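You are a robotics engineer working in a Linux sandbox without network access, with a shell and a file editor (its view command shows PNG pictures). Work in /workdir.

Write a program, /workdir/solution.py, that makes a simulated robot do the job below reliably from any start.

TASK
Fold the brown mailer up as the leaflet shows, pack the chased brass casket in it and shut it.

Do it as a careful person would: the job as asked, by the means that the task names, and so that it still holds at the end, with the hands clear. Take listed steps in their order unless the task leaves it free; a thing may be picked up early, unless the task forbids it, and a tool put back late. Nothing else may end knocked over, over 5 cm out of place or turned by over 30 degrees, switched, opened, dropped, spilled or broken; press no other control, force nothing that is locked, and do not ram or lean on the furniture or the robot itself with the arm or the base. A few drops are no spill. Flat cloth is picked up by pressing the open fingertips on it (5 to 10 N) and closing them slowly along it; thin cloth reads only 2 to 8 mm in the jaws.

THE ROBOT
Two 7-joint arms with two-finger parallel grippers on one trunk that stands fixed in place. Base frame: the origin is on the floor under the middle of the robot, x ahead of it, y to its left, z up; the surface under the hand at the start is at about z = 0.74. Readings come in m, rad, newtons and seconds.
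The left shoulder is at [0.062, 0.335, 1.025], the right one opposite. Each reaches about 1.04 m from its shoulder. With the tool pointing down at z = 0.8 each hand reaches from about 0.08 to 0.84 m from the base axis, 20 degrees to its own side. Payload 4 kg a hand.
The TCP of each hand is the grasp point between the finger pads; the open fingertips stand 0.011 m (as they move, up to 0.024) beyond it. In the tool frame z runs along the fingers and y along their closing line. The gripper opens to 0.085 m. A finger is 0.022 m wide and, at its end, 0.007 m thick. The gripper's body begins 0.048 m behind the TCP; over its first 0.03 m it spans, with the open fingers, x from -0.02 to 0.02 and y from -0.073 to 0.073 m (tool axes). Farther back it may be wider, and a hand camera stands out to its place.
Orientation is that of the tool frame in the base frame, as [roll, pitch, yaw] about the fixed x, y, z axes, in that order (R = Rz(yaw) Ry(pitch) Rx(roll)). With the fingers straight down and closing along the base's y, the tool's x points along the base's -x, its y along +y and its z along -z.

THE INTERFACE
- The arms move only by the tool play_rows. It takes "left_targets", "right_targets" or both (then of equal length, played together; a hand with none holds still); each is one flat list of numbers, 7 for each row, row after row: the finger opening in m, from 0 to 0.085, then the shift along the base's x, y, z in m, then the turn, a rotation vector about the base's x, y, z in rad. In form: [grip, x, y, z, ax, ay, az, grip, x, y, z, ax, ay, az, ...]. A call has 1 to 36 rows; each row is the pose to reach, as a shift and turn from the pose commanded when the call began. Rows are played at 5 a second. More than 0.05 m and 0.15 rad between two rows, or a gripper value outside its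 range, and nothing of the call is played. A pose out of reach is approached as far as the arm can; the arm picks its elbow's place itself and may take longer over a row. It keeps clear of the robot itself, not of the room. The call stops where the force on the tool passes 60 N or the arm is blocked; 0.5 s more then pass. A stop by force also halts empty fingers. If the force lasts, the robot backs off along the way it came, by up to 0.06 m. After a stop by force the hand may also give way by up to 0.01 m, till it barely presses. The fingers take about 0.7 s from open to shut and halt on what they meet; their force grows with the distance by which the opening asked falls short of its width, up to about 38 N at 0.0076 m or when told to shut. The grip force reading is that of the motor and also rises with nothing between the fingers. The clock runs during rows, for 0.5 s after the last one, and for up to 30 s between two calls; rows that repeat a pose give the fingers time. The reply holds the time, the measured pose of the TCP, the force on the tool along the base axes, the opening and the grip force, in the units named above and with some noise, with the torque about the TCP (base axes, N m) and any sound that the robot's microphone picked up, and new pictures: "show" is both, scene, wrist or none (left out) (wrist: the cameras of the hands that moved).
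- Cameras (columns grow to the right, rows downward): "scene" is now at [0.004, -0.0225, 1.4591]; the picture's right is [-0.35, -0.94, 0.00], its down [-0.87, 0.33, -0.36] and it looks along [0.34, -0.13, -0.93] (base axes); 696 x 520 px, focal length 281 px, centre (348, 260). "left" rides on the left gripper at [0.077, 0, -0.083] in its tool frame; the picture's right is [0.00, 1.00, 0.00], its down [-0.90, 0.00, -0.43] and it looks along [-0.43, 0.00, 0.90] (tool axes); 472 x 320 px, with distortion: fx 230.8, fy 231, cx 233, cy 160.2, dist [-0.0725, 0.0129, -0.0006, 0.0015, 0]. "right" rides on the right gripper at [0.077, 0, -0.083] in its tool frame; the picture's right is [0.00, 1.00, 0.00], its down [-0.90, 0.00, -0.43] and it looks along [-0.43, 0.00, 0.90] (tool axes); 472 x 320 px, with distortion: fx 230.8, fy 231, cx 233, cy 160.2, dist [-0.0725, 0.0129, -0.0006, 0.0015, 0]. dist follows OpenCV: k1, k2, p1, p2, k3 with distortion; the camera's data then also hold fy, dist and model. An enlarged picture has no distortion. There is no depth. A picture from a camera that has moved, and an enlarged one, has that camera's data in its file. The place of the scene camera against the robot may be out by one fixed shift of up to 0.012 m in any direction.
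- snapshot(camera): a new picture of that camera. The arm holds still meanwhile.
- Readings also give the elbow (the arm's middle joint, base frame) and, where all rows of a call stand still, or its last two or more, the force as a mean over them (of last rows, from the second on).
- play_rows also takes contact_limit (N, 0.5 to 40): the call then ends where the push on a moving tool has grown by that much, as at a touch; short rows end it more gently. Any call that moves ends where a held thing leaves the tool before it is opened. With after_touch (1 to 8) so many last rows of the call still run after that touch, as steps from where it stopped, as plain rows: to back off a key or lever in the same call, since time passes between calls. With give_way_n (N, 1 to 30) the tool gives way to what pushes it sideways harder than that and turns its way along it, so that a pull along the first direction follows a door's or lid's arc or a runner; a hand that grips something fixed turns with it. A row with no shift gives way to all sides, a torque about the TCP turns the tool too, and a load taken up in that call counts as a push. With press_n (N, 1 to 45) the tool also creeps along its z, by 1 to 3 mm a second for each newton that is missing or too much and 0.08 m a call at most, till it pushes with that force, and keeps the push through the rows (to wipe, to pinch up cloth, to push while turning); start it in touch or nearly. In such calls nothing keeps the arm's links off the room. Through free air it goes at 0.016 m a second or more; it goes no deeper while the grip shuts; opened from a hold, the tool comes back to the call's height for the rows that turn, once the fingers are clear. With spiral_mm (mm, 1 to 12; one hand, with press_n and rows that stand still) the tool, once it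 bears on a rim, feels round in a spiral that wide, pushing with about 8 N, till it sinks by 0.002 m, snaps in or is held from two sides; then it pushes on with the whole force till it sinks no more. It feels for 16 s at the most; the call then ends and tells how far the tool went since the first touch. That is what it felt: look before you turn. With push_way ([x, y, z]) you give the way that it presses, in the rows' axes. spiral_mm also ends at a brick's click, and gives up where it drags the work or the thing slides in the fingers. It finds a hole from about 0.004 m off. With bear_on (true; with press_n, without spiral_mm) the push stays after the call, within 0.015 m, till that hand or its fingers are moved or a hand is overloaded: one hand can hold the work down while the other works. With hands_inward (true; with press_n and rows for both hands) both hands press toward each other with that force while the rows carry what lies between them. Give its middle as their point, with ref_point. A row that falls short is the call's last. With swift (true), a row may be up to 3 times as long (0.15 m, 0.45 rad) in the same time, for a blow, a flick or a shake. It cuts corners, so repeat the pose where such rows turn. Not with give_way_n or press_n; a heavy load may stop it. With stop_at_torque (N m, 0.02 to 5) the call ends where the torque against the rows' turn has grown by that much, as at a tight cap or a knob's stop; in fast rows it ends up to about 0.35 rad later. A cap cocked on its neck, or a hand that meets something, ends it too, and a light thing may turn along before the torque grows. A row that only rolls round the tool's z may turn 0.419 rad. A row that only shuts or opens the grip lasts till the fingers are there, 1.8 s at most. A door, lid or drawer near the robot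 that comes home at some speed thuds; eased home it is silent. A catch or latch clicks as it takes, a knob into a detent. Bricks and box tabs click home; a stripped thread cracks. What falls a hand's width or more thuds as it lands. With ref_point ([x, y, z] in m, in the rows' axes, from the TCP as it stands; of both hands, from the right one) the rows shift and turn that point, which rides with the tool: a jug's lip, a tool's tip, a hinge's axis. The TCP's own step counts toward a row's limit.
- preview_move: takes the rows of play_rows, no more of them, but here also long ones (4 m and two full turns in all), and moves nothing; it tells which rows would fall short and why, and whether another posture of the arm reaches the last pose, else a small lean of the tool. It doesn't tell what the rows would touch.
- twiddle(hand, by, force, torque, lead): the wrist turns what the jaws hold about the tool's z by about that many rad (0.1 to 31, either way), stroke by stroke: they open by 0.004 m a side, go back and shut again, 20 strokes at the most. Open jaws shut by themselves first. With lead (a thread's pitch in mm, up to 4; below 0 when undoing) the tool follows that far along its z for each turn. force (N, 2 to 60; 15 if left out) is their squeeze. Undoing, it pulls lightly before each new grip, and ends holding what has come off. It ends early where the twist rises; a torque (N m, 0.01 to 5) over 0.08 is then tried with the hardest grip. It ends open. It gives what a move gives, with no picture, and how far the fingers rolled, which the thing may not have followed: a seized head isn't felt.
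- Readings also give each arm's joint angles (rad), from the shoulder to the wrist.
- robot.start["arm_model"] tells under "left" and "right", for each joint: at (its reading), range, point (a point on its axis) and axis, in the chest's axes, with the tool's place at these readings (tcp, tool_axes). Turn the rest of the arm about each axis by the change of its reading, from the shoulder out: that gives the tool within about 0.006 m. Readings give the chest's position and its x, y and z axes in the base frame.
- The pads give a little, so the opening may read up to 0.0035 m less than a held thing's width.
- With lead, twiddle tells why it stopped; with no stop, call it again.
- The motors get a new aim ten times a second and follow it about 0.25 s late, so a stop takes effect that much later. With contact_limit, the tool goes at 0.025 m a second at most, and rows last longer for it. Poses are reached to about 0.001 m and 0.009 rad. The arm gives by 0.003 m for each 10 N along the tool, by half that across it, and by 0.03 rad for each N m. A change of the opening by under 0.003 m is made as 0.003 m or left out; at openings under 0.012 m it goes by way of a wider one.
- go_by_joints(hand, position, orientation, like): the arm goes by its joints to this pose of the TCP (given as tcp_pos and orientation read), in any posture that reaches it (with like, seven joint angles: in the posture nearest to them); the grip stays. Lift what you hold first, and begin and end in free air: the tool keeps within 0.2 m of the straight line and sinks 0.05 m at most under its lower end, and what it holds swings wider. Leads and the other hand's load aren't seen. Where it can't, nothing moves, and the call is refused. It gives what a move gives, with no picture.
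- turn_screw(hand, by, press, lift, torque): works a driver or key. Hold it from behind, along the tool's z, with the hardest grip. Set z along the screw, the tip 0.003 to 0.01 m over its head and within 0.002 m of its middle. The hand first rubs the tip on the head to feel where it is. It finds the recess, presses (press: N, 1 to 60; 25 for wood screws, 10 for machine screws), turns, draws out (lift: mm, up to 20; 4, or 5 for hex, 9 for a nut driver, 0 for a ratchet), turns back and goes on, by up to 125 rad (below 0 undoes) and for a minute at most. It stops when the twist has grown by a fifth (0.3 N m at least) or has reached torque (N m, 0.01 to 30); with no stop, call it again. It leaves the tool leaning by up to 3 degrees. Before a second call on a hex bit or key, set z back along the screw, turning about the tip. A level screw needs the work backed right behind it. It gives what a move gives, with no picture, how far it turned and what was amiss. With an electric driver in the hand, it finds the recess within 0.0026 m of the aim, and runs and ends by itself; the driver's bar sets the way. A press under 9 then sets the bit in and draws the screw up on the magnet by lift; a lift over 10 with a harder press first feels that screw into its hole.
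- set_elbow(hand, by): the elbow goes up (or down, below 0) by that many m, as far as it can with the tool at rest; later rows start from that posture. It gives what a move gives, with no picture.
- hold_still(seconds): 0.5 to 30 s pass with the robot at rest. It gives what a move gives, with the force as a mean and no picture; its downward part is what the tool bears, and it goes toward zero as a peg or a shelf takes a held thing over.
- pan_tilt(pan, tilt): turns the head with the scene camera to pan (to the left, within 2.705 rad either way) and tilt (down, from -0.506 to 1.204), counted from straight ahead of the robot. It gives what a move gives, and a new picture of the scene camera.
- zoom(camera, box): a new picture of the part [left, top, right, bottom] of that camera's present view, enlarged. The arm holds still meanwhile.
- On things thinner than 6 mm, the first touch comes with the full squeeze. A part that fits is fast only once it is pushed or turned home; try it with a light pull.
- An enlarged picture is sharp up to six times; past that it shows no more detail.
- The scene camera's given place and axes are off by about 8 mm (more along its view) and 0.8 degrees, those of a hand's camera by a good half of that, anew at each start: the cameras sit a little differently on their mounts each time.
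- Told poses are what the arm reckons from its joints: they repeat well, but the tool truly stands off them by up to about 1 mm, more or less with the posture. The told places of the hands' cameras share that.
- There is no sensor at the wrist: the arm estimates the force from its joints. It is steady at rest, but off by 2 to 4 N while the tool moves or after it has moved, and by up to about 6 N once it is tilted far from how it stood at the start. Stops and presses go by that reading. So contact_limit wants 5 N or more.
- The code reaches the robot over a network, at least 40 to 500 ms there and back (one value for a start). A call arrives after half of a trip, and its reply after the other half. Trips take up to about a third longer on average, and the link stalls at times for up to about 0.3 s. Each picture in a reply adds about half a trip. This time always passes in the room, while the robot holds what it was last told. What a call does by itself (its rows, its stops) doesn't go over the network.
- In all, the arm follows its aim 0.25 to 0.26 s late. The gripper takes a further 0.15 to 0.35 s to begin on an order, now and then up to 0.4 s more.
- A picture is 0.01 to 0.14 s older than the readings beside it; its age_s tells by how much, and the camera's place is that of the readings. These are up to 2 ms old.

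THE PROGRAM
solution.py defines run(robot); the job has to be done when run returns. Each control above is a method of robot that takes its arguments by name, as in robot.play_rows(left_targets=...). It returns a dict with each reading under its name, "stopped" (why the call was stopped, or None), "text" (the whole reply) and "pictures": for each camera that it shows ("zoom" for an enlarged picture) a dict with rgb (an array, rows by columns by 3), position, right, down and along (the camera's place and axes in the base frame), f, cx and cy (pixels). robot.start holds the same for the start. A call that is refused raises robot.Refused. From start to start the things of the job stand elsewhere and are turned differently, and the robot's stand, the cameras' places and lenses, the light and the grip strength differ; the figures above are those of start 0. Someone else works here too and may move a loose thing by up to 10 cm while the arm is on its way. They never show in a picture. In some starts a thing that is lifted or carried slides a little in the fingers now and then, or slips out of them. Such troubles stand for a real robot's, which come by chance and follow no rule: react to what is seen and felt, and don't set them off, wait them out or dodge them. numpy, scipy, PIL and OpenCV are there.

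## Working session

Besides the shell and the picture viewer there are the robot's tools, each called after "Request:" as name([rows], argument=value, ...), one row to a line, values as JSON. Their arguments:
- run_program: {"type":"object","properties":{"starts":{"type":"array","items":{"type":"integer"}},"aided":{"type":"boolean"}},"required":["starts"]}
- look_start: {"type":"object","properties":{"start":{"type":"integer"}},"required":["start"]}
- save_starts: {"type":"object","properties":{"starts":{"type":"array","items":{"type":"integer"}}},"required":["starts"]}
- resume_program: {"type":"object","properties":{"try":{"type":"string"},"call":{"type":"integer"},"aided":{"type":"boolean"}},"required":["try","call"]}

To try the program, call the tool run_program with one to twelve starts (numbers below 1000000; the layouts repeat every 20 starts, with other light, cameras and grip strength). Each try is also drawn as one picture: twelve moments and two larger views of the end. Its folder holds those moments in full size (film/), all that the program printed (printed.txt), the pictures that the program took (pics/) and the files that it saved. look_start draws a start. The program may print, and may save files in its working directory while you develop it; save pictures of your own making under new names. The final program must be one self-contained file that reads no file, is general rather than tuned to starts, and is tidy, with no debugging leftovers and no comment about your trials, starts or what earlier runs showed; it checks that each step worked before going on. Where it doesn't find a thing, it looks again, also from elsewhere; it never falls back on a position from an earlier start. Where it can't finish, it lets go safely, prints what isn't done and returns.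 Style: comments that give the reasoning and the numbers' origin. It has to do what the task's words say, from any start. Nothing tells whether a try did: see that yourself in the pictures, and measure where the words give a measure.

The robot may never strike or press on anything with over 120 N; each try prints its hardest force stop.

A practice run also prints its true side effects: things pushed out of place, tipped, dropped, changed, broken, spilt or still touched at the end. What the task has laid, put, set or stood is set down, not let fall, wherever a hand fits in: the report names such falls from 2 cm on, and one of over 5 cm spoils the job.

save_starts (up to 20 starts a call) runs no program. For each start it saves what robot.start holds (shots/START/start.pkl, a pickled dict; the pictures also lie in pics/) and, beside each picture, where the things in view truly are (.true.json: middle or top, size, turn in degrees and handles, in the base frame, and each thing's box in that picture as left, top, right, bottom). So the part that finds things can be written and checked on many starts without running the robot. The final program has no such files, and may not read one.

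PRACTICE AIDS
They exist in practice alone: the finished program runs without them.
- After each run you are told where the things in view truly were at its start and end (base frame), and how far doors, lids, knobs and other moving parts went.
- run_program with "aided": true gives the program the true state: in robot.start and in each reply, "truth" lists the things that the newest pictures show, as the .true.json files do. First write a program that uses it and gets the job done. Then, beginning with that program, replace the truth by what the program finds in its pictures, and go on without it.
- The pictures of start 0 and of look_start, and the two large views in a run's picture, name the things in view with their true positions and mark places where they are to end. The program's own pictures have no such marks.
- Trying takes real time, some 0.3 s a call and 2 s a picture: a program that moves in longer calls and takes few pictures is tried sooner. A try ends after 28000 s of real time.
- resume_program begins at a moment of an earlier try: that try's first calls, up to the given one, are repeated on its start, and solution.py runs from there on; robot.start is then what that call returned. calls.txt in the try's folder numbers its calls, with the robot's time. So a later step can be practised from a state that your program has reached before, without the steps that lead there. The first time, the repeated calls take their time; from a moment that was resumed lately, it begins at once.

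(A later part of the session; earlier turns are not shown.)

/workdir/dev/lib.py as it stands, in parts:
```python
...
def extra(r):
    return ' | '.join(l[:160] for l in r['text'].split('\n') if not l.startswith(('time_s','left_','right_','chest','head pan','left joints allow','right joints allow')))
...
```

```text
truly, at the end (base frame, m): brown mailer middle [0.469, -0.129, 0.741], turned -83.0 degrees; chased brass casket middle [0.463, -0.129, 0.759], turned -83.0 degrees; brown mailer inside top [0.473, -0.129, 0.743], turned -83.0 degrees; brown mailer left wall top middle [0.459, -0.04, 0.798], turned to 93.8 degrees (shut 90.0, open 0.0); brown mailer right wall top middle [0.48, -0.219, 0.798], turned to 92.7 degrees (shut 90.0, open 0.0); brown mailer left outer wall middle [0.459, -0.037, 0.77], turned to 89.5 degrees (shut 90.0, open 0.0); brown mailer right outer wall middle [0.48, -0.222, 0.77], turned to 89.5 degrees (shut 90.0, open 0.0); brown mailer left inner wall middle [0.459, -0.044, 0.77], turned to 85.4 degrees (shut 90.0, open 0.0); brown mailer left front ear middle [0.429, -0.043, 0.769], turned to 89.5 degrees (shut 90.0, open 0.0); brown mailer right inner wall middle [0.479, -0.215, 0.77], turned to 86.5 degrees (shut 90.0, open 0.0); brown mailer left back ear middle [0.489, -0.037, 0.768], turned to 89.5 degrees (shut 90.0, open 0.0); brown mailer left lid wing middle [0.461, -0.052, 0.776], turned to 101.6 degrees (shut 90.0, open 0.0); brown mailer right lid wing middle [0.479, -0.207, 0.776], turned to 101.6 degrees (shut 90.0, open 0.0); brown mailer right back ear middle [0.509, -0.216, 0.768], turned to 89.5 degrees (shut 90.0, open 0.0); brown mailer lid middle [0.47, -0.129, 0.796], turned to 91.5 degrees (shut 90.0, open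 0.0); brown mailer front wall middle [0.415, -0.136, 0.77], turned to 89.4 degrees (shut 90.0, open 0.0)
truly, parts that move: brown mailer left lid wing turns from 90 (shut) to 0 (open) degrees: 0 at the start, -1.3 to 172 on the way, 101.6 at the end; brown mailer left back ear turns from 90 (shut) to 0 (open) degrees: 0 at the start, -17.7 to 140.2 on the way, 89.5 at the end; brown mailer tuck flap turns from 90 (shut) to 0 (open) degrees: -0 at the start, -0 to 103 on the way, 88 at the end; brown mailer lid turns from 90 (shut) to 0 (open) degrees: -0 at the start, -68.3 to 91.5 on the way, 91.5 at the end; brown mailer right inner wall turns from 90 (shut) to 0 (open) degrees: 0 at the start, -1.5 to 108.8 on the way, 86.5 at the end; brown mailer right wall top turns from 90 (shut) to 0 (open) degrees: 0 at the start, 0 to 98.2 on the way, 92.7 at the end; brown mailer right outer wall turns from 90 (shut) to 0 (open) degrees: -0 at the start, -0 to 90.4 on the way, 89.5 at the end; brown mailer right front ear turns from 90 (shut) to 0 (open) degrees: -0 at the start, -26.8 to 147.6 on the way, 89.5 at the end
The mailer is folded, packed and shut.

start 100: the program ran to its end; ended at 917 s after 365 calls; force stops 0; side effects: none; picture: runs/059_start100/film.png
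truly, at the start (base frame, m): brown mailer middle [0.385, -0.175, 0.741], turned -42.0 degrees; chased brass casket middle [0.482, 0.148, 0.756], turned -176.0 degrees; brown mailer inside top [0.387, -0.172, 0.743], turned -42.0 degrees; brown mailer right front ear middle [0.415, -0.311, 0.741], turned to -0.0 degrees (shut 90.0, open 0.0); brown mailer right inner wall middle [0.522, -0.299, 0.741], turned to 0.0 degrees (shut 90.0, open 0.0); brown mailer right wall top middle [0.499, -0.278, 0.741], turned to 0.0 degrees (shut 90.0, open 0.0); brown mailer right outer wall middle [0.475, -0.256, 0.741], turned to -0.0 degrees (shut 90.0, open 0.0); brown mailer left lid wing middle [0.418, 0.016, 0.741], turned to 0.0 degrees (shut 90.0, open 0.0); brown mailer tuck flap middle [0.546, 0.004, 0.741], turned to -0.0 degrees (shut 90.0, open 0.0); brown mailer lid middle [0.494, -0.053, 0.741], turned to -0.0 degrees (shut 90.0, open 0.0); brown mailer right back ear middle [0.523, -0.19, 0.741], turned to 0.0 degrees (shut 90.0, open 0.0); brown mailer left back ear middle [0.355, -0.038, 0.741], turned to 0.0 degrees (shut 90.0, open 0.0); brown mailer front wall middle [0.33, -0.236, 0.741], turned to 0.0 degrees (shut 90.0, open 0.0); brown mailer back wall middle [0.44, -0.113, 0.741], turned to -0.0 degrees (shut 90.0, open 0.0); brown mailer right lid wing middle [0.571, -0.122, 0.741], turned to 0.0 degrees (shut 90.0, open 0.0); brown mailer left outer wall middle [0.294, -0.093, 0.741], turned to -0.0 degrees (shut 90.0, open 0.0)
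truly, at the end (base frame, m): brown mailer middle [0.468, -0.15, 0.741], turned -87.0 degrees; chased brass casket middle [0.463, -0.151, 0.759], turned -87.0 degrees; brown mailer inside top [0.472, -0.15, 0.743], turned -87.0 degrees; brown mailer right wall top middle [0.472, -0.24, 0.798], turned to 92.7 degrees (shut 90.0, open 0.0); brown mailer left wall top middle [0.464, -0.06, 0.798], turned to 93.0 degrees (shut 90.0, open 0.0); brown mailer right outer wall middle [0.472, -0.244, 0.77], turned to 89.5 degrees (shut 90.0, open 0.0); brown mailer right front ear middle [0.441, -0.242, 0.769], turned to 89.5 degrees (shut 90.0, open 0.0); brown mailer right inner wall middle [0.472, -0.237, 0.77], turned to 86.5 degrees (shut 90.0, open 0.0); brown mailer left outer wall middle [0.463, -0.057, 0.77], turned to 89.5 degrees (shut 90.0, open 0.0); brown mailer right lid wing middle [0.472, -0.228, 0.776], turned to 101.9 degrees (shut 90.0, open 0.0); brown mailer left front ear middle [0.433, -0.062, 0.769], turned to 89.5 degrees (shut 90.0, open 0.0); brown mailer left inner wall middle [0.464, -0.064, 0.77], turned to 86.3 degrees (shut 90.0, open 0.0); brown mailer right back ear middle [0.502, -0.239, 0.768], turned to 89.5 degrees (shut 90.0, open 0.0); brown mailer left lid wing middle [0.465, -0.073, 0.776], turned to 101.9 degrees (shut 90.0, open 0.0); brown mailer left back ear middle [0.493, -0.059, 0.768], turned to 89.5 degrees (shut 90.0, open 0.0); brown mailer lid middle [0.468, -0.15, 0.796], turned to 91.5 degrees (shut 90.0, open 0.0)
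truly, parts that move: brown mailer right front ear turns from 90 (shut) to 0 (open) degrees: -0 at the start, -25.8 to 147.3 on the way, 89.5 at the end; brown mailer right inner wall turns from 90 (shut) to 0 (open) degrees: 0 at the start, -1.1 to 108.8 on the way, 86.5 at the end; brown mailer right wall top turns from 90 (shut) to 0 (open) degrees: 0 at the start, 0 to 99 on the way, 92.7 at the end; brown mailer right outer wall turns from 90 (shut) to 0 (open) degrees: -0 at the start, -0 to 90.4 on the way, 89.5 at the end; brown mailer left lid wing turns from 90 (shut) to 0 (open) degrees: 0 at the start, -1.1 to 172 on the way, 101.9 at the end; brown mailer tuck flap turns from 90 (shut) to 0 (open) degrees: -0 at the start, -0 to 101.5 on the way, 88 at the end; brown mailer lid turns from 90 (shut) to 0 (open) degrees: -0 at the start, -62.8 to 91.5 on the way, 91.5 at the end; brown mailer right back ear turns from 90 (shut) to 0 (open) degrees: 0 at the start, -17.8 to 144.5 on the way, 89.5 at the end
The mailer is folded, packed and shut.

start 102: the program ran to its end; ended at 739 s after 342 calls; force stops 0; side effects: none; picture: runs/059_start102/film.png
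truly, at the start (base frame, m): brown mailer middle [0.402, -0.013, 0.741], turned -120.0 degrees; chased brass casket middle [0.421, 0.274, 0.756], turned 143.0 degrees; brown mailer inside top [0.406, -0.015, 0.743], turned -120.0 degrees; brown mailer back wall middle [0.474, -0.055, 0.741], turned to -0.0 degrees (shut 90.0, open 0.0); brown mailer right back ear middle [0.416, -0.152, 0.741], turned to 0.0 degrees (shut 90.0, open 0.0); brown mailer lid middle [0.544, -0.095, 0.741], turned to -0.0 degrees (shut 90.0, open 0.0); brown mailer right lid wing middle [0.493, -0.184, 0.741], turned to 0.0 degrees (shut 90.0, open 0.0); brown mailer right outer wall middle [0.341, -0.119, 0.741], turned to -0.0 degrees (shut 90.0, open 0.0); brown mailer right wall top middle [0.325, -0.147, 0.741], turned to 0.0 degrees (shut 90.0, open 0.0); brown mailer left back ear middle [0.529, 0.044, 0.741], turned to 0.0 degrees (shut 90.0, open 0.0); brown mailer right inner wall middle [0.31, -0.174, 0.741], turned to 0.0 degrees (shut 90.0, open 0.0); brown mailer tuck flap middle [0.611, -0.134, 0.741], turned to -0.0 degrees (shut 90.0, open 0.0); brown mailer left lid wing middle [0.596, -0.006, 0.741], turned to 0.0 degrees (shut 90.0, open 0.0); brown mailer front wall middle [0.331, 0.028, 0.741], turned to 0.0 degrees (shut 90.0, open 0.0); brown mailer right front ear middle [0.275, -0.071, 0.741], turned to -0.0 degrees (shut 90.0, open 0.0); brown mailer left outer wall middle [0.463, 0.092, 0.741], turned to -0.0 degrees (shut 90.0, open 0.0)
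truly, at the end (base frame, m): brown mailer middle [0.467, -0.139, 0.741], turned -87.0 degrees; chased brass casket middle [0.461, -0.14, 0.759], turned 93.0 degrees; brown mailer inside top [0.471, -0.138, 0.743], turned -87.0 degrees; brown mailer left wall top middle [0.462, -0.048, 0.798], turned to 93.2 degrees (shut 90.0, open 0.0); brown mailer right wall top middle [0.472, -0.229, 0.798], turned to 92.9 degrees (shut 90.0, open 0.0); brown mailer left outer wall middle [0.462, -0.045, 0.77], turned to 89.5 degrees (shut 90.0, open 0.0); brown mailer right outer wall middle [0.472, -0.232, 0.77], turned to 89.5 degrees (shut 90.0, open 0.0); brown mailer right front ear middle [0.442, -0.23, 0.769], turned to 89.5 degrees (shut 90.0, open 0.0); brown mailer left front ear middle [0.432, -0.05, 0.769], turned to 89.5 degrees (shut 90.0, open 0.0); brown mailer left inner wall middle [0.463, -0.052, 0.77], turned to 86.1 degrees (shut 90.0, open 0.0); brown mailer left lid wing middle [0.464, -0.061, 0.776], turned to 101.6 degrees (shut 90.0, open 0.0); brown mailer right inner wall middle [0.472, -0.225, 0.77], turned to 86.3 degrees (shut 90.0, open 0.0); brown mailer left back ear middle [0.492, -0.047, 0.768], turned to 89.5 degrees (shut 90.0, open 0.0); brown mailer right lid wing middle [0.472, -0.216, 0.776], turned to 101.6 degrees (shut 90.0, open 0.0); brown mailer right back ear middle [0.502, -0.227, 0.768], turned to 89.5 degrees (shut 90.0, open 0.0); brown mailer lid middle [0.468, -0.138, 0.796], turned to 91.5 degrees (shut 90.0, open 0.0)
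truly, parts that move: brown mailer back wall turns from 90 (shut) to 0 (open) degrees: -0 at the start, -1.2 to 142.4 on the way, 91 at the end; brown mailer right back ear turns from 90 (shut) to 0 (open) degrees: 0 at the start, -16.8 to 142.9 on the way, 89.5 at the end; brown mailer lid turns from 90 (shut) to 0 (open) degrees: -0 at the start, -62 to 91.5 on the way, 91.5 at the end; brown mailer right lid wing turns from 90 (shut) to 0 (open) degrees: 0 at the start, -1.5 to 172 on the way, 101.6 at the end; brown mailer right outer wall turns from 90 (shut) to 0 (open) degrees: -0 at the start, -0 to 90.4 on the way, 89.5 at the end; brown mailer right wall top turns from 90 (shut) to 0 (open) degrees: 0 at the start, 0 to 98.8 on the way, 92.9 at the end; brown mailer left back ear turns from 90 (shut) to 0 (open) degrees: 0 at the start, -16.8 to 141.9 on the way, 89.5 at the end; brown mailer right inner wall turns from 90 (shut) to 0 (open) degrees: 0 at the start, -1.5 to 108.8 on the way, 86.3 at the end
The mailer is folded, packed and shut.

start 103: the program ran to its end; ended at 718 s after 342 calls; force stops 0; side effects: none; picture: runs/059_start103/film.png
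truly, at the start (base frame, m): brown mailer middle [0.391, -0.149, 0.741], turned -79.0 degrees; chased brass casket middle [0.418, 0.166, 0.756], turned -116.0 degrees; brown mailer inside top [0.394, -0.149, 0.743], turned -79.0 degrees; brown mailer left lid wing middle [0.531, -0.016, 0.741], turned to 0.0 degrees (shut 90.0, open 0.0); brown mailer right back ear middle [0.493, -0.245, 0.741], turned to 0.0 degrees (shut 90.0, open 0.0); brown mailer right outer wall middle [0.415, -0.269, 0.741], turned to -0.0 degrees (shut 90.0, open 0.0); brown mailer right wall top middle [0.421, -0.3, 0.741], turned to 0.0 degrees (shut 90.0, open 0.0); brown mailer left back ear middle [0.448, -0.022, 0.741], turned to 0.0 degrees (shut 90.0, open 0.0); brown mailer right inner wall middle [0.427, -0.331, 0.741], turned to 0.0 degrees (shut 90.0, open 0.0); brown mailer right lid wing middle [0.572, -0.218, 0.741], turned to 0.0 degrees (shut 90.0, open 0.0); brown mailer back wall middle [0.472, -0.133, 0.741], turned to -0.0 degrees (shut 90.0, open 0.0); brown mailer right front ear middle [0.333, -0.277, 0.741], turned to -0.0 degrees (shut 90.0, open 0.0); brown mailer left inner wall middle [0.354, 0.032, 0.741], turned to 0.0 degrees (shut 90.0, open 0.0); brown mailer left wall top middle [0.36, 0.002, 0.741], turned to 0.0 degrees (shut 90.0, open 0.0); brown mailer lid middle [0.551, -0.117, 0.741], turned to -0.0 degrees (shut 90.0, open 0.0); brown mailer tuck flap middle [0.627, -0.102, 0.741], turned to -0.0 degrees (shut 90.0, open 0.0)
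truly, at the end (base frame, m): brown mailer middle [0.467, -0.156, 0.741], turned -83.0 degrees; chased brass casket middle [0.46, -0.155, 0.759], turned -83.0 degrees; brown mailer inside top [0.471, -0.155, 0.743], turned -83.0 degrees; brown mailer left wall top middle [0.456, -0.066, 0.798], turned to 92.9 degrees (shut 90.0, open 0.0); brown mailer right wall top middle [0.478, -0.245, 0.798], turned to 93.6 degrees (shut 90.0, open 0.0); brown mailer left outer wall middle [0.456, -0.063, 0.77], turned to 89.5 degrees (shut 90.0, open 0.0); brown mailer right outer wall middle [0.478, -0.249, 0.77], turned to 89.5 degrees (shut 90.0, open 0.0); brown mailer left inner wall middle [0.456, -0.07, 0.77], turned to 86.4 degrees (shut 90.0, open 0.0); brown mailer left back ear middle [0.486, -0.063, 0.768], turned to 89.5 degrees (shut 90.0, open 0.0); brown mailer left front ear middle [0.426, -0.07, 0.769], turned to 89.5 degrees (shut 90.0, open 0.0); brown mailer left lid wing middle [0.458, -0.078, 0.776], turned to 101.5 degrees (shut 90.0, open 0.0); brown mailer right inner wall middle [0.477, -0.242, 0.77], turned to 85.7 degrees (shut 90.0, open 0.0); brown mailer right lid wing middle [0.477, -0.233, 0.776], turned to 101.5 degrees (shut 90.0, open 0.0); brown mailer right back ear middle [0.507, -0.242, 0.768], turned to 89.5 degrees (shut 90.0, open 0.0); brown mailer lid middle [0.467, -0.156, 0.796], turned to 91.5 degrees (shut 90.0, open 0.0); brown mailer front wall middle [0.413, -0.162, 0.77], turned to 89.4 degrees (shut 90.0, open 0.0)
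truly, parts that move: brown mailer left lid wing turns from 90 (shut) to 0 (open) degrees: 0 at the start, -1.2 to 172 on the way, 101.5 at the end; brown mailer right back ear turns from 90 (shut) to 0 (open) degrees: 0 at the start, -20.3 to 144.8 on the way, 89.5 at the end; brown mailer right outer wall turns from 90 (shut) to 0 (open) degrees: -0 at the start, -0 to 90.4 on the way, 89.5 at the end; brown mailer right wall top turns from 90 (shut) to 0 (open) degrees: 0 at the start, 0 to 98.5 on the way, 93.6 at the end; brown mailer left back ear turns from 90 (shut) to 0 (open) degrees: 0 at the start, -20.3 to 140 on the way, 89.5 at the end; brown mailer right inner wall turns from 90 (shut) to 0 (open) degrees: 0 at the start, -1.5 to 108.9 on the way, 85.7 at the end; brown mailer right lid wing turns from 90 (shut) to 0 (open) degrees: 0 at the start, -1.6 to 172 on the way, 101.5 at the end; brown mailer back wall turns from 90 (shut) to 0 (open) degrees: -0 at the start, -1 to 143.6 on the way, 91 at the end
The mailer is folded, packed and shut.

start 104: the program ran to its end; ended at 862 s after 368 calls; force stops 0; side effects: none; picture: runs/059_start104/film.png
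truly, at the start (base frame, m): brown mailer middle [0.408, -0.219, 0.741], turned -106.0 degrees; chased brass casket middle [0.444, 0.188, 0.756], turned -119.0 degrees; brown mailer inside top [0.411, -0.22, 0.743], turned -106.0 degrees; brown mailer right back ear middle [0.455, -0.35, 0.741], turned to 0.0 degrees (shut 90.0, open 0.0); brown mailer right lid wing middle [0.538, -0.362, 0.741], turned to 0.0 degrees (shut 90.0, open 0.0); brown mailer right wall top middle [0.366, -0.367, 0.741], turned to 0.0 degrees (shut 90.0, open 0.0); brown mailer right outer wall middle [0.375, -0.337, 0.741], turned to -0.0 degrees (shut 90.0, open 0.0); brown mailer right inner wall middle [0.358, -0.397, 0.741], turned to 0.0 degrees (shut 90.0, open 0.0); brown mailer left inner wall middle [0.457, -0.041, 0.741], turned to 0.0 degrees (shut 90.0, open 0.0); brown mailer left wall top middle [0.449, -0.071, 0.741], turned to 0.0 degrees (shut 90.0, open 0.0); brown mailer back wall middle [0.487, -0.241, 0.741], turned to -0.0 degrees (shut 90.0, open 0.0); brown mailer lid middle [0.565, -0.263, 0.741], turned to -0.0 degrees (shut 90.0, open 0.0); brown mailer right front ear middle [0.299, -0.307, 0.741], turned to -0.0 degrees (shut 90.0, open 0.0); brown mailer left outer wall middle [0.44, -0.101, 0.741], turned to -0.0 degrees (shut 90.0, open 0.0); brown mailer left front ear middle [0.36, -0.088, 0.741], turned to -0.0 degrees (shut 90.0, open 0.0); brown mailer tuck flap middle [0.64, -0.284, 0.741], turned to -0.0 degrees (shut 90.0, open 0.0)
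truly, at the end (base frame, m): brown mailer middle [0.471, -0.139, 0.741], turned -87.0 degrees; chased brass casket middle [0.465, -0.14, 0.759], turned -87.0 degrees; brown mailer inside top [0.475, -0.139, 0.743], turned -87.0 degrees; brown mailer right wall top middle [0.476, -0.229, 0.798], turned to 92.9 degrees (shut 90.0, open 0.0); brown mailer left wall top middle [0.466, -0.049, 0.798], turned to 93.9 degrees (shut 90.0, open 0.0); brown mailer right outer wall middle [0.476, -0.233, 0.77], turned to 89.5 degrees (shut 90.0, open 0.0); brown mailer left outer wall middle [0.466, -0.046, 0.77], turned to 89.5 degrees (shut 90.0, open 0.0); brown mailer left front ear middle [0.435, -0.051, 0.769], turned to 89.5 degrees (shut 90.0, open 0.0); brown mailer right inner wall middle [0.476, -0.226, 0.77], turned to 86.4 degrees (shut 90.0, open 0.0); brown mailer left inner wall middle [0.466, -0.053, 0.77], turned to 85.4 degrees (shut 90.0, open 0.0); brown mailer right lid wing middle [0.476, -0.217, 0.776], turned to 101.8 degrees (shut 90.0, open 0.0); brown mailer left lid wing middle [0.467, -0.062, 0.776], turned to 101.8 degrees (shut 90.0, open 0.0); brown mailer left back ear middle [0.496, -0.048, 0.768], turned to 89.5 degrees (shut 90.0, open 0.0); brown mailer right back ear middle [0.506, -0.228, 0.768], turned to 89.5 degrees (shut 90.0, open 0.0); brown mailer lid middle [0.471, -0.139, 0.796], turned to 91.5 degrees (shut 90.0, open 0.0); brown mailer front wall middle [0.417, -0.142, 0.77], turned to 89.4 degrees (shut 90.0, open 0.0)
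truly, parts that move: brown mailer right back ear turns from 90 (shut) to 0 (open) degrees: 0 at the start, -19.4 to 144 on the way, 89.5 at the end; brown mailer right lid wing turns from 90 (shut) to 0 (open) degrees: 0 at the start, -1.7 to 172 on the way, 101.8 at the end; brown mailer right wall top turns from 90 (shut) to 0 (open) degrees: 0 at the start, 0 to 99 on the way, 92.9 at the end; brown mailer right outer wall turns from 90 (shut) to 0 (open) degrees: -0 at the start, -0 to 90.4 on the way, 89.5 at the end; brown mailer right inner wall turns from 90 (shut) to 0 (open) degrees: 0 at the start, -1.5 to 109.7 on the way, 86.4 at the end; brown mailer left inner wall turns from 90 (shut) to 0 (open) degrees: 0 at the start, -0.5 to 105.5 on the way, 85.4 at the end; brown mailer left wall top turns from 90 (shut) to 0 (open) degrees: 0 at the start, 0 to 99.5 on the way, 93.9 at the end; brown mailer back wall turns from 90 (shut) to 0 (open) degrees: -0 at the start, -1.2 to 143.3 on the way, 91 at the end
The mailer is folded, packed and shut.

start 105: the program ran to its end; ended at 738 s after 342 calls; force stops 0; side effects: none; picture: runs/059_start105/film.png
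truly, at the start (base frame, m): brown mailer middle [0.431, -0.103, 0.741], turned -76.0 degrees; chased brass casket middle [0.408, 0.206, 0.756], turned -35.0 degrees; brown mailer inside top [0.435, -0.102, 0.743], turned -76.0 degrees; brown mailer left inner wall middle [0.386, 0.077, 0.741], turned to 0.0 degrees (shut 90.0, open 0.0); brown mailer left wall top middle [0.394, 0.047, 0.741], turned to 0.0 degrees (shut 90.0, open 0.0); brown mailer left back ear middle [0.482, 0.027, 0.741], turned to 0.0 degrees (shut 90.0, open 0.0); brown mailer left outer wall middle [0.402, 0.016, 0.741], turned to -0.0 degrees (shut 90.0, open 0.0); brown mailer right outer wall middle [0.461, -0.221, 0.741], turned to -0.0 degrees (shut 90.0, open 0.0); brown mailer right front ear middle [0.38, -0.232, 0.741], turned to -0.0 degrees (shut 90.0, open 0.0); brown mailer left lid wing middle [0.565, 0.037, 0.741], turned to 0.0 degrees (shut 90.0, open 0.0); brown mailer front wall middle [0.352, -0.123, 0.741], turned to 0.0 degrees (shut 90.0, open 0.0); brown mailer right wall top middle [0.469, -0.252, 0.741], turned to 0.0 degrees (shut 90.0, open 0.0); brown mailer right back ear middle [0.538, -0.193, 0.741], turned to 0.0 degrees (shut 90.0, open 0.0); brown mailer right inner wall middle [0.476, -0.282, 0.741], turned to 0.0 degrees (shut 90.0, open 0.0); brown mailer back wall middle [0.511, -0.082, 0.741], turned to -0.0 degrees (shut 90.0, open 0.0); brown mailer left front ear middle [0.325, -0.012, 0.741], turned to -0.0 degrees (shut 90.0, open 0.0)
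truly, at the end (base frame, m): brown mailer middle [0.475, -0.133, 0.741], turned -82.0 degrees; chased brass casket middle [0.468, -0.133, 0.759], turned -82.0 degrees; brown mailer inside top [0.479, -0.132, 0.743], turned -82.0 degrees; brown mailer left wall top middle [0.462, -0.043, 0.798], turned to 93.8 degrees (shut 90.0, open 0.0); brown mailer right wall top middle [0.488, -0.222, 0.798], turned to 93.5 degrees (shut 90.0, open 0.0); brown mailer right front ear middle [0.457, -0.226, 0.769], turned to 89.5 degrees (shut 90.0, open 0.0); brown mailer left outer wall middle [0.462, -0.04, 0.77], turned to 89.5 degrees (shut 90.0, open 0.0); brown mailer right outer wall middle [0.488, -0.225, 0.77], turned to 89.5 degrees (shut 90.0, open 0.0); brown mailer right inner wall middle [0.487, -0.218, 0.77], turned to 85.7 degrees (shut 90.0, open 0.0); brown mailer left inner wall middle [0.463, -0.047, 0.77], turned to 85.4 degrees (shut 90.0, open 0.0); brown mailer left back ear middle [0.492, -0.039, 0.768], turned to 89.5 degrees (shut 90.0, open 0.0); brown mailer right lid wing middle [0.487, -0.21, 0.776], turned to 101.5 degrees (shut 90.0, open 0.0); brown mailer left lid wing middle [0.465, -0.056, 0.776], turned to 101.6 degrees (shut 90.0, open 0.0); brown mailer left front ear middle [0.432, -0.048, 0.769], turned to 89.5 degrees (shut 90.0, open 0.0); brown mailer right back ear middle [0.517, -0.218, 0.768], turned to 89.5 degrees (shut 90.0, open 0.0); brown mailer lid middle [0.475, -0.133, 0.796], turned to 91.5 degrees (shut 90.0, open 0.0)
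truly, parts that move: brown mailer left inner wall turns from 90 (shut) to 0 (open) degrees: 0 at the start, -0.2 to 108.7 on the way, 85.4 at the end; brown mailer left wall top turns from 90 (shut) to 0 (open) degrees: 0 at the start, 0 to 99.4 on the way, 93.8 at the end; brown mailer left back ear turns from 90 (shut) to 0 (open) degrees: 0 at the start, -16.7 to 139.9 on the way, 89.5 at the end; brown mailer left outer wall turns from 90 (shut) to 0 (open) degrees: -0 at the start, -0 to 90.5 on the way, 89.5 at the end; brown mailer right outer wall turns from 90 (shut) to 0 (open) degrees: -0 at the start, -0 to 90.4 on the way, 89.5 at the end; brown mailer right front ear turns from 90 (shut) to 0 (open) degrees: -0 at the start, -25.4 to 146.4 on the way, 89.5 at the end; brown mailer left lid wing turns from 90 (shut) to 0 (open) degrees: 0 at the start, -1.3 to 172 on the way, 101.6 at the end; brown mailer front wall turns from 90 (shut) to 0 (open) degrees: 0 at the start, 0 to 145.4 on the way, 89.4 at the end
The mailer is folded, packed and shut.

start 116: the program ran to its end; ended at 754 s after 341 calls; force stops 0; side effects: none; picture: runs/059_start116/film.png
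truly, at the start (base frame, m): brown mailer middle [0.392, -0.098, 0.741], turned -89.0 degrees; chased brass casket middle [0.482, 0.241, 0.756], turned 25.0 degrees; brown mailer inside top [0.396, -0.098, 0.743], turned -89.0 degrees; brown mailer right back ear middle [0.475, -0.211, 0.741], turned to 0.0 degrees (shut 90.0, open 0.0); brown mailer right lid wing middle [0.558, -0.199, 0.741], turned to 0.0 degrees (shut 90.0, open 0.0); brown mailer back wall middle [0.475, -0.097, 0.741], turned to -0.0 degrees (shut 90.0, open 0.0); brown mailer lid middle [0.556, -0.096, 0.741], turned to -0.0 degrees (shut 90.0, open 0.0); brown mailer right outer wall middle [0.394, -0.22, 0.741], turned to -0.0 degrees (shut 90.0, open 0.0); brown mailer right wall top middle [0.394, -0.252, 0.741], turned to 0.0 degrees (shut 90.0, open 0.0); brown mailer right inner wall middle [0.395, -0.283, 0.741], turned to 0.0 degrees (shut 90.0, open 0.0); brown mailer tuck flap middle [0.633, -0.095, 0.741], turned to -0.0 degrees (shut 90.0, open 0.0); brown mailer left inner wall middle [0.39, 0.087, 0.741], turned to 0.0 degrees (shut 90.0, open 0.0); brown mailer right front ear middle [0.313, -0.212, 0.741], turned to -0.0 degrees (shut 90.0, open 0.0); brown mailer left lid wing middle [0.555, 0.007, 0.741], turned to 0.0 degrees (shut 90.0, open 0.0); brown mailer left wall top middle [0.391, 0.056, 0.741], turned to 0.0 degrees (shut 90.0, open 0.0); brown mailer left back ear middle [0.472, 0.017, 0.741], turned to 0.0 degrees (shut 90.0, open 0.0)
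truly, at the end (base frame, m): brown mailer middle [0.474, -0.138, 0.741], turned -83.0 degrees; chased brass casket middle [0.469, -0.137, 0.759], turned 97.0 degrees; brown mailer inside top [0.478, -0.137, 0.743], turned -83.0 degrees; brown mailer right wall top middle [0.485, -0.227, 0.798], turned to 93.3 degrees (shut 90.0, open 0.0); brown mailer left wall top middle [0.463, -0.048, 0.798], turned to 93.2 degrees (shut 90.0, open 0.0); brown mailer right outer wall middle [0.485, -0.23, 0.77], turned to 89.5 degrees (shut 90.0, open 0.0); brown mailer left outer wall middle [0.463, -0.045, 0.77], turned to 89.5 degrees (shut 90.0, open 0.0); brown mailer right inner wall middle [0.485, -0.223, 0.77], turned to 85.9 degrees (shut 90.0, open 0.0); brown mailer left inner wall middle [0.463, -0.052, 0.77], turned to 86.1 degrees (shut 90.0, open 0.0); brown mailer left back ear middle [0.493, -0.045, 0.768], turned to 89.5 degrees (shut 90.0, open 0.0); brown mailer right lid wing middle [0.484, -0.215, 0.776], turned to 101.6 degrees (shut 90.0, open 0.0); brown mailer left lid wing middle [0.465, -0.06, 0.776], turned to 101.6 degrees (shut 90.0, open 0.0); brown mailer left front ear middle [0.433, -0.052, 0.769], turned to 89.5 degrees (shut 90.0, open 0.0); brown mailer lid middle [0.475, -0.138, 0.796], turned to 91.5 degrees (shut 90.0, open 0.0); brown mailer front wall middle [0.42, -0.144, 0.77], turned to 89.4 degrees (shut 90.0, open 0.0); brown mailer tuck flap middle [0.423, -0.144, 0.769], turned to 88.0 degrees (shut 90.0, open 0.0)
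truly, parts that move: brown mailer right back ear turns from 90 (shut) to 0 (open) degrees: 0 at the start, -15.1 to 148.5 on the way, 89.5 at the end; brown mailer right lid wing turns from 90 (shut) to 0 (open) degrees: 0 at the start, -1.9 to 172 on the way, 101.6 at the end; brown mailer back wall turns from 90 (shut) to 0 (open) degrees: -0 at the start, -1 to 142 on the way, 91 at the end; brown mailer lid turns from 90 (shut) to 0 (open) degrees: -0 at the start, -68.7 to 91.5 on the way, 91.5 at the end; brown mailer right outer wall turns from 90 (shut) to 0 (open) degrees: -0 at the start, -0 to 90.4 on the way, 89.5 at the end; brown mailer right wall top turns from 90 (shut) to 0 (open) degrees: 0 at the start, 0 to 97.8 on the way, 93.3 at the end; brown mailer right inner wall turns from 90 (shut) to 0 (open) degrees: 0 at the start, -0.2 to 109.5 on the way, 85.9 at the end; brown mailer tuck flap turns from 90 (shut) to 0 (open) degrees: -0 at the start, -0 to 103.7 on the way, 88 at the end
The mailer is folded, packed and shut.

start 119: the program ran to its end; ended at 816 s after 345 calls; force stops 0; side effects: none; picture: runs/059_start119/film.png
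truly, at the start (base frame, m): brown mailer middle [0.446, -0.093, 0.741], turned -78.0 degrees; chased brass casket middle [0.527, 0.199, 0.756], turned -119.0 degrees; brown mailer inside top [0.45, -0.092, 0.743], turned -78.0 degrees; brown mailer right inner wall middle [0.484, -0.274, 0.741], turned to 0.0 degrees (shut 90.0, open 0.0); brown mailer right wall top middle [0.478, -0.244, 0.741], turned to 0.0 degrees (shut 90.0, open 0.0); brown mailer right outer wall middle [0.471, -0.212, 0.741], turned to -0.0 degrees (shut 90.0, open 0.0); brown mailer right back ear middle [0.549, -0.188, 0.741], turned to 0.0 degrees (shut 90.0, open 0.0); brown mailer right front ear middle [0.39, -0.221, 0.741], turned to -0.0 degrees (shut 90.0, open 0.0); brown mailer right lid wing middle [0.628, -0.16, 0.741], turned to 0.0 degrees (shut 90.0, open 0.0); brown mailer left inner wall middle [0.408, 0.088, 0.741], turned to 0.0 degrees (shut 90.0, open 0.0); brown mailer back wall middle [0.527, -0.076, 0.741], turned to -0.0 degrees (shut 90.0, open 0.0); brown mailer left wall top middle [0.414, 0.058, 0.741], turned to 0.0 degrees (shut 90.0, open 0.0); brown mailer front wall middle [0.365, -0.11, 0.741], turned to 0.0 degrees (shut 90.0, open 0.0); brown mailer left outer wall middle [0.421, 0.026, 0.741], turned to -0.0 degrees (shut 90.0, open 0.0); brown mailer lid middle [0.606, -0.06, 0.741], turned to -0.0 degrees (shut 90.0, open 0.0); brown mailer left back ear middle [0.502, 0.035, 0.741], turned to 0.0 degrees (shut 90.0, open 0.0)
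truly, at the end (base frame, m): brown mailer middle [0.474, -0.133, 0.741], turned -86.0 degrees; chased brass casket middle [0.47, -0.134, 0.759], turned -86.0 degrees; brown mailer inside top [0.478, -0.132, 0.743], turned -86.0 degrees; brown mailer left wall top middle [0.467, -0.043, 0.798], turned to 93.1 degrees (shut 90.0, open 0.0); brown mailer right wall top middle [0.481, -0.222, 0.798], turned to 93.0 degrees (shut 90.0, open 0.0); brown mailer left outer wall middle [0.467, -0.039, 0.77], turned to 89.5 degrees (shut 90.0, open 0.0); brown mailer right front ear middle [0.45, -0.225, 0.769], turned to 89.5 degrees (shut 90.0, open 0.0); brown mailer right outer wall middle [0.481, -0.226, 0.77], turned to 89.5 degrees (shut 90.0, open 0.0); brown mailer left inner wall middle [0.467, -0.046, 0.77], turned to 86.2 degrees (shut 90.0, open 0.0); brown mailer left front ear middle [0.436, -0.045, 0.769], turned to 89.5 degrees (shut 90.0, open 0.0); brown mailer right inner wall middle [0.481, -0.219, 0.77], turned to 86.3 degrees (shut 90.0, open 0.0); brown mailer left lid wing middle [0.469, -0.055, 0.776], turned to 101.8 degrees (shut 90.0, open 0.0); brown mailer left back ear middle [0.497, -0.04, 0.768], turned to 89.5 degrees (shut 90.0, open 0.0); brown mailer right lid wing middle [0.481, -0.21, 0.776], turned to 101.8 degrees (shut 90.0, open 0.0); brown mailer right back ear middle [0.511, -0.22, 0.768], turned to 89.5 degrees (shut 90.0, open 0.0); brown mailer lid middle [0.475, -0.132, 0.796], turned to 91.5 degrees (shut 90.0, open 0.0)
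truly, parts that move: brown mailer right inner wall turns from 90 (shut) to 0 (open) degrees: 0 at the start, -1.3 to 108.8 on the way, 86.3 at the end; brown mailer right wall top turns from 90 (shut) to 0 (open) degrees: 0 at the start, 0 to 98.4 on the way, 93 at the end; brown mailer right outer wall turns from 90 (shut) to 0 (open) degrees: -0 at the start, -0 to 90.4 on the way, 89.5 at the end; brown mailer right back ear turns from 90 (shut) to 0 (open) degrees: 0 at the start, -13.6 to 142.3 on the way, 89.5 at the end; brown mailer right front ear turns from 90 (shut) to 0 (open) degrees: -0 at the start, -25.3 to 144.7 on the way, 89.5 at the end; brown mailer right lid wing turns from 90 (shut) to 0 (open) degrees: 0 at the start, -0.9 to 172 on the way, 101.8 at the end; brown mailer left inner wall turns from 90 (shut) to 0 (open) degrees: 0 at the start, -1.5 to 109 on the way, 86.2 at the end; brown mailer back wall turns from 90 (shut) to 0 (open) degrees: -0 at the start, -1.1 to 141.3 on the way, 91 at the end
The mailer is folded, packed and shut.
```

```bash
cd /workdir
cmp solution.py dev/final_v1.py && echo same; python3 - <<'E'
from PIL import Image
import glob
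rs=sorted(glob.glob('/workdir/runs/059_*'))
M=Image.new('RGB',(5*300,2*230))
for k,r in enumerate(rs):
    z=sorted(glob.glob(r+'/pics/*_zoom.png'))[-3]
    M.paste(Image.open(z).convert('RGB').resize((300,230)),(k%5*300,k//5*230))
M.save('/workdir/pics/ends.png')
E
for r in runs/059_*; do echo -n "${r:9} joints-moves=$(grep -c go_by_joints $r/calls.txt) "; grep -o "the held thing left[^;]*\|blocked\|out of reach" $r/calls.txt | sort | uniq -c | tr '\n' ' '; echo; done; tail -3 runs/059_start104/calls.txt
```

```text
same
start100 joints-moves=4 
start102 joints-moves=4 
start103 joints-moves=4 
start104 joints-moves=6 
start105 joints-moves=4 
start112 joints-moves=4 
start114 joints-moves=4 
start116 joints-moves=6 
start117 joints-moves=4 
start119 joints-moves=4 
366 860.8 s zoom
367 861.2 s zoom
368 861.5 s zoom
```

View /workdir/pics/ends.png

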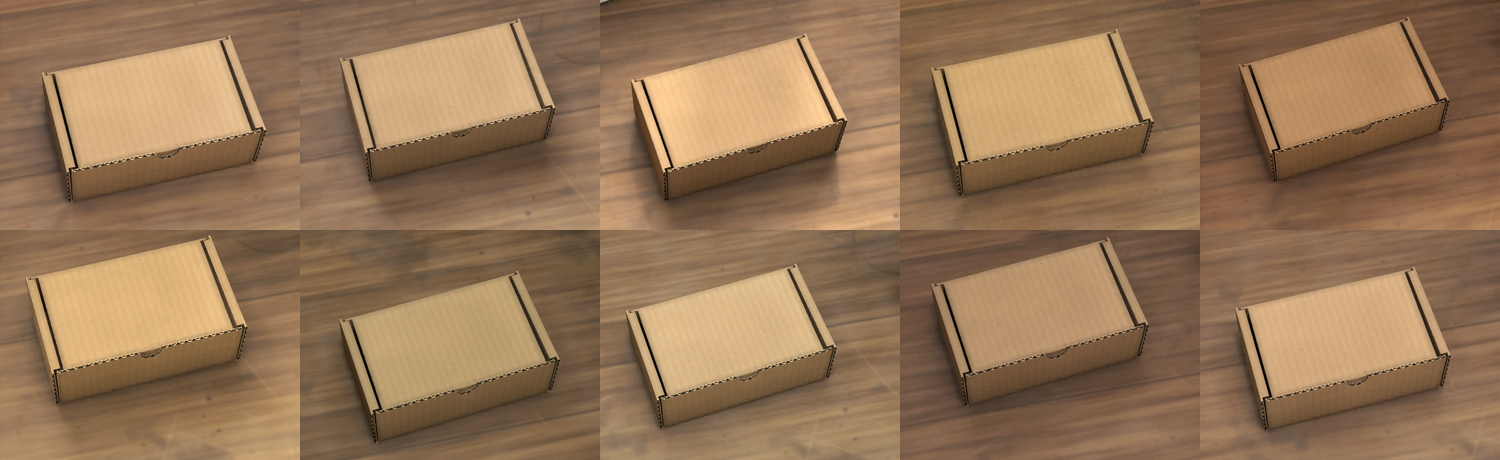

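```bash
cd /workdir && for s in 104 116; do echo == $s; grep -n go_by_joints runs/059_start$s/calls.txt | cut -d: -f2 | tr '\n' ';'; echo; n=$(grep go_by_joints runs/059_start$s/calls.txt | sed -n 3p | cut -d' ' -f1); sed -n "$((n-16)),$((n+14))p" runs/059_start$s/calls.txt | awk '{printf "%s:%s ",$1,substr($4,1,4)}'; echo; done; python3 - <<'E'
from PIL import Image, ImageDraw
import glob,json,os
M=Image.new('RGB',(6*250,2*187))
for i,s in enumerate((104,116)):
    r=f'/workdir/runs/059_start{s}'
    t=[float(l.split()[1]) for l in open(r+'/calls.txt') if 'go_by' in l][2]
    calls=[l.split() for l in open(r+'/calls.txt')]
    Z=[c for c in calls if c[3]=='zoom']; P=sorted(glob.glob(r+'/pics/*_zoom.png'))
    print(s,len(Z),len(P))
    k=sum(float(c[1])<t for c in Z)
    for j,p in enumerate(P[k-3:k+3]):
        im=Image.open(p).convert('RGB').resize((250,187)); ImageDraw.Draw(im).text((3,3),f'{s} call {Z[k-3+j][0]}',fill='yellow'); M.paste(im,(j*250,i*187))
M.save('/workdir/pics/extra.png')
E
```

```text
== 104
1 14.7 s go_by_joints;2 16.6 s go_by_joints;310 740.1 s go_by_joints;311 745.0 s go_by_joints;362 846.8 s go_by_joints;363 855.0 s go_by_joints;
294:zoom 295:zoom 296:play 297:play 298:zoom 299:play 300:zoom 301:play 302:play 303:play 304:play 305:play 306:play 307:play 308:play 309:play 310:go_b 311:go_b 312:play 313:zoom 314:zoom 315:zoom 316:zoom 317:zoom 318:zoom 319:zoom 320:play 321:play 322:zoom 323:play 324:zoom 
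== 116
1 3.0 s go_by_joints;2 5.3 s go_by_joints;324 709.3 s go_by_joints;325 718.1 s go_by_joints;335 739.7 s go_by_joints;336 747.9 s go_by_joints;
308:play 309:play 310:play 311:play 312:play 313:play 314:play 315:play 316:play 317:zoom 318:zoom 319:zoom 320:play 321:play 322:play 323:play 324:go_b 325:go_b 326:play 327:zoom 328:zoom 329:zoom 330:play 331:play 332:play 333:play 334:play 335:go_b 336:go_b 337:hold 338:play 
104 109 109
116 99 99
```

View /workdir/pics/extra.png

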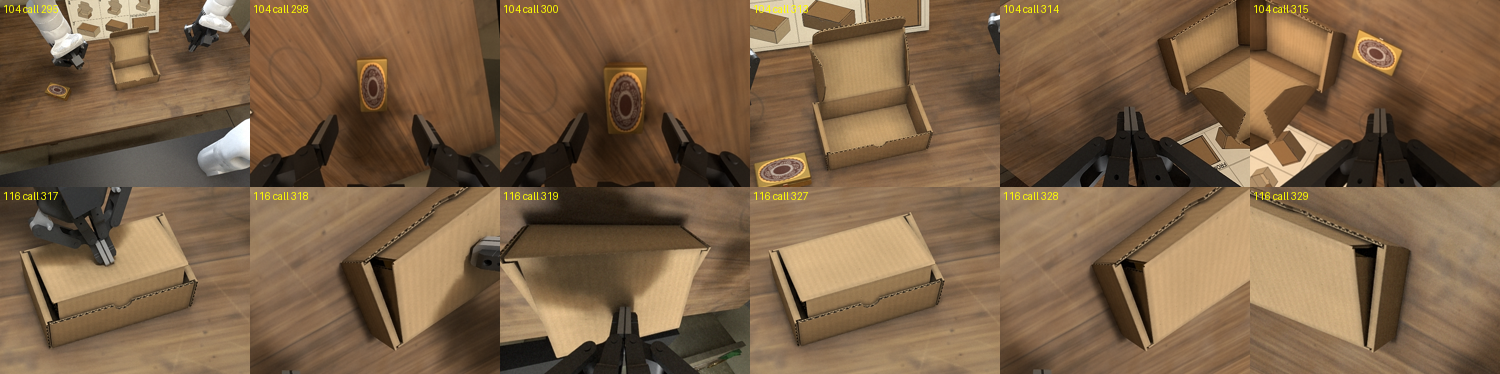

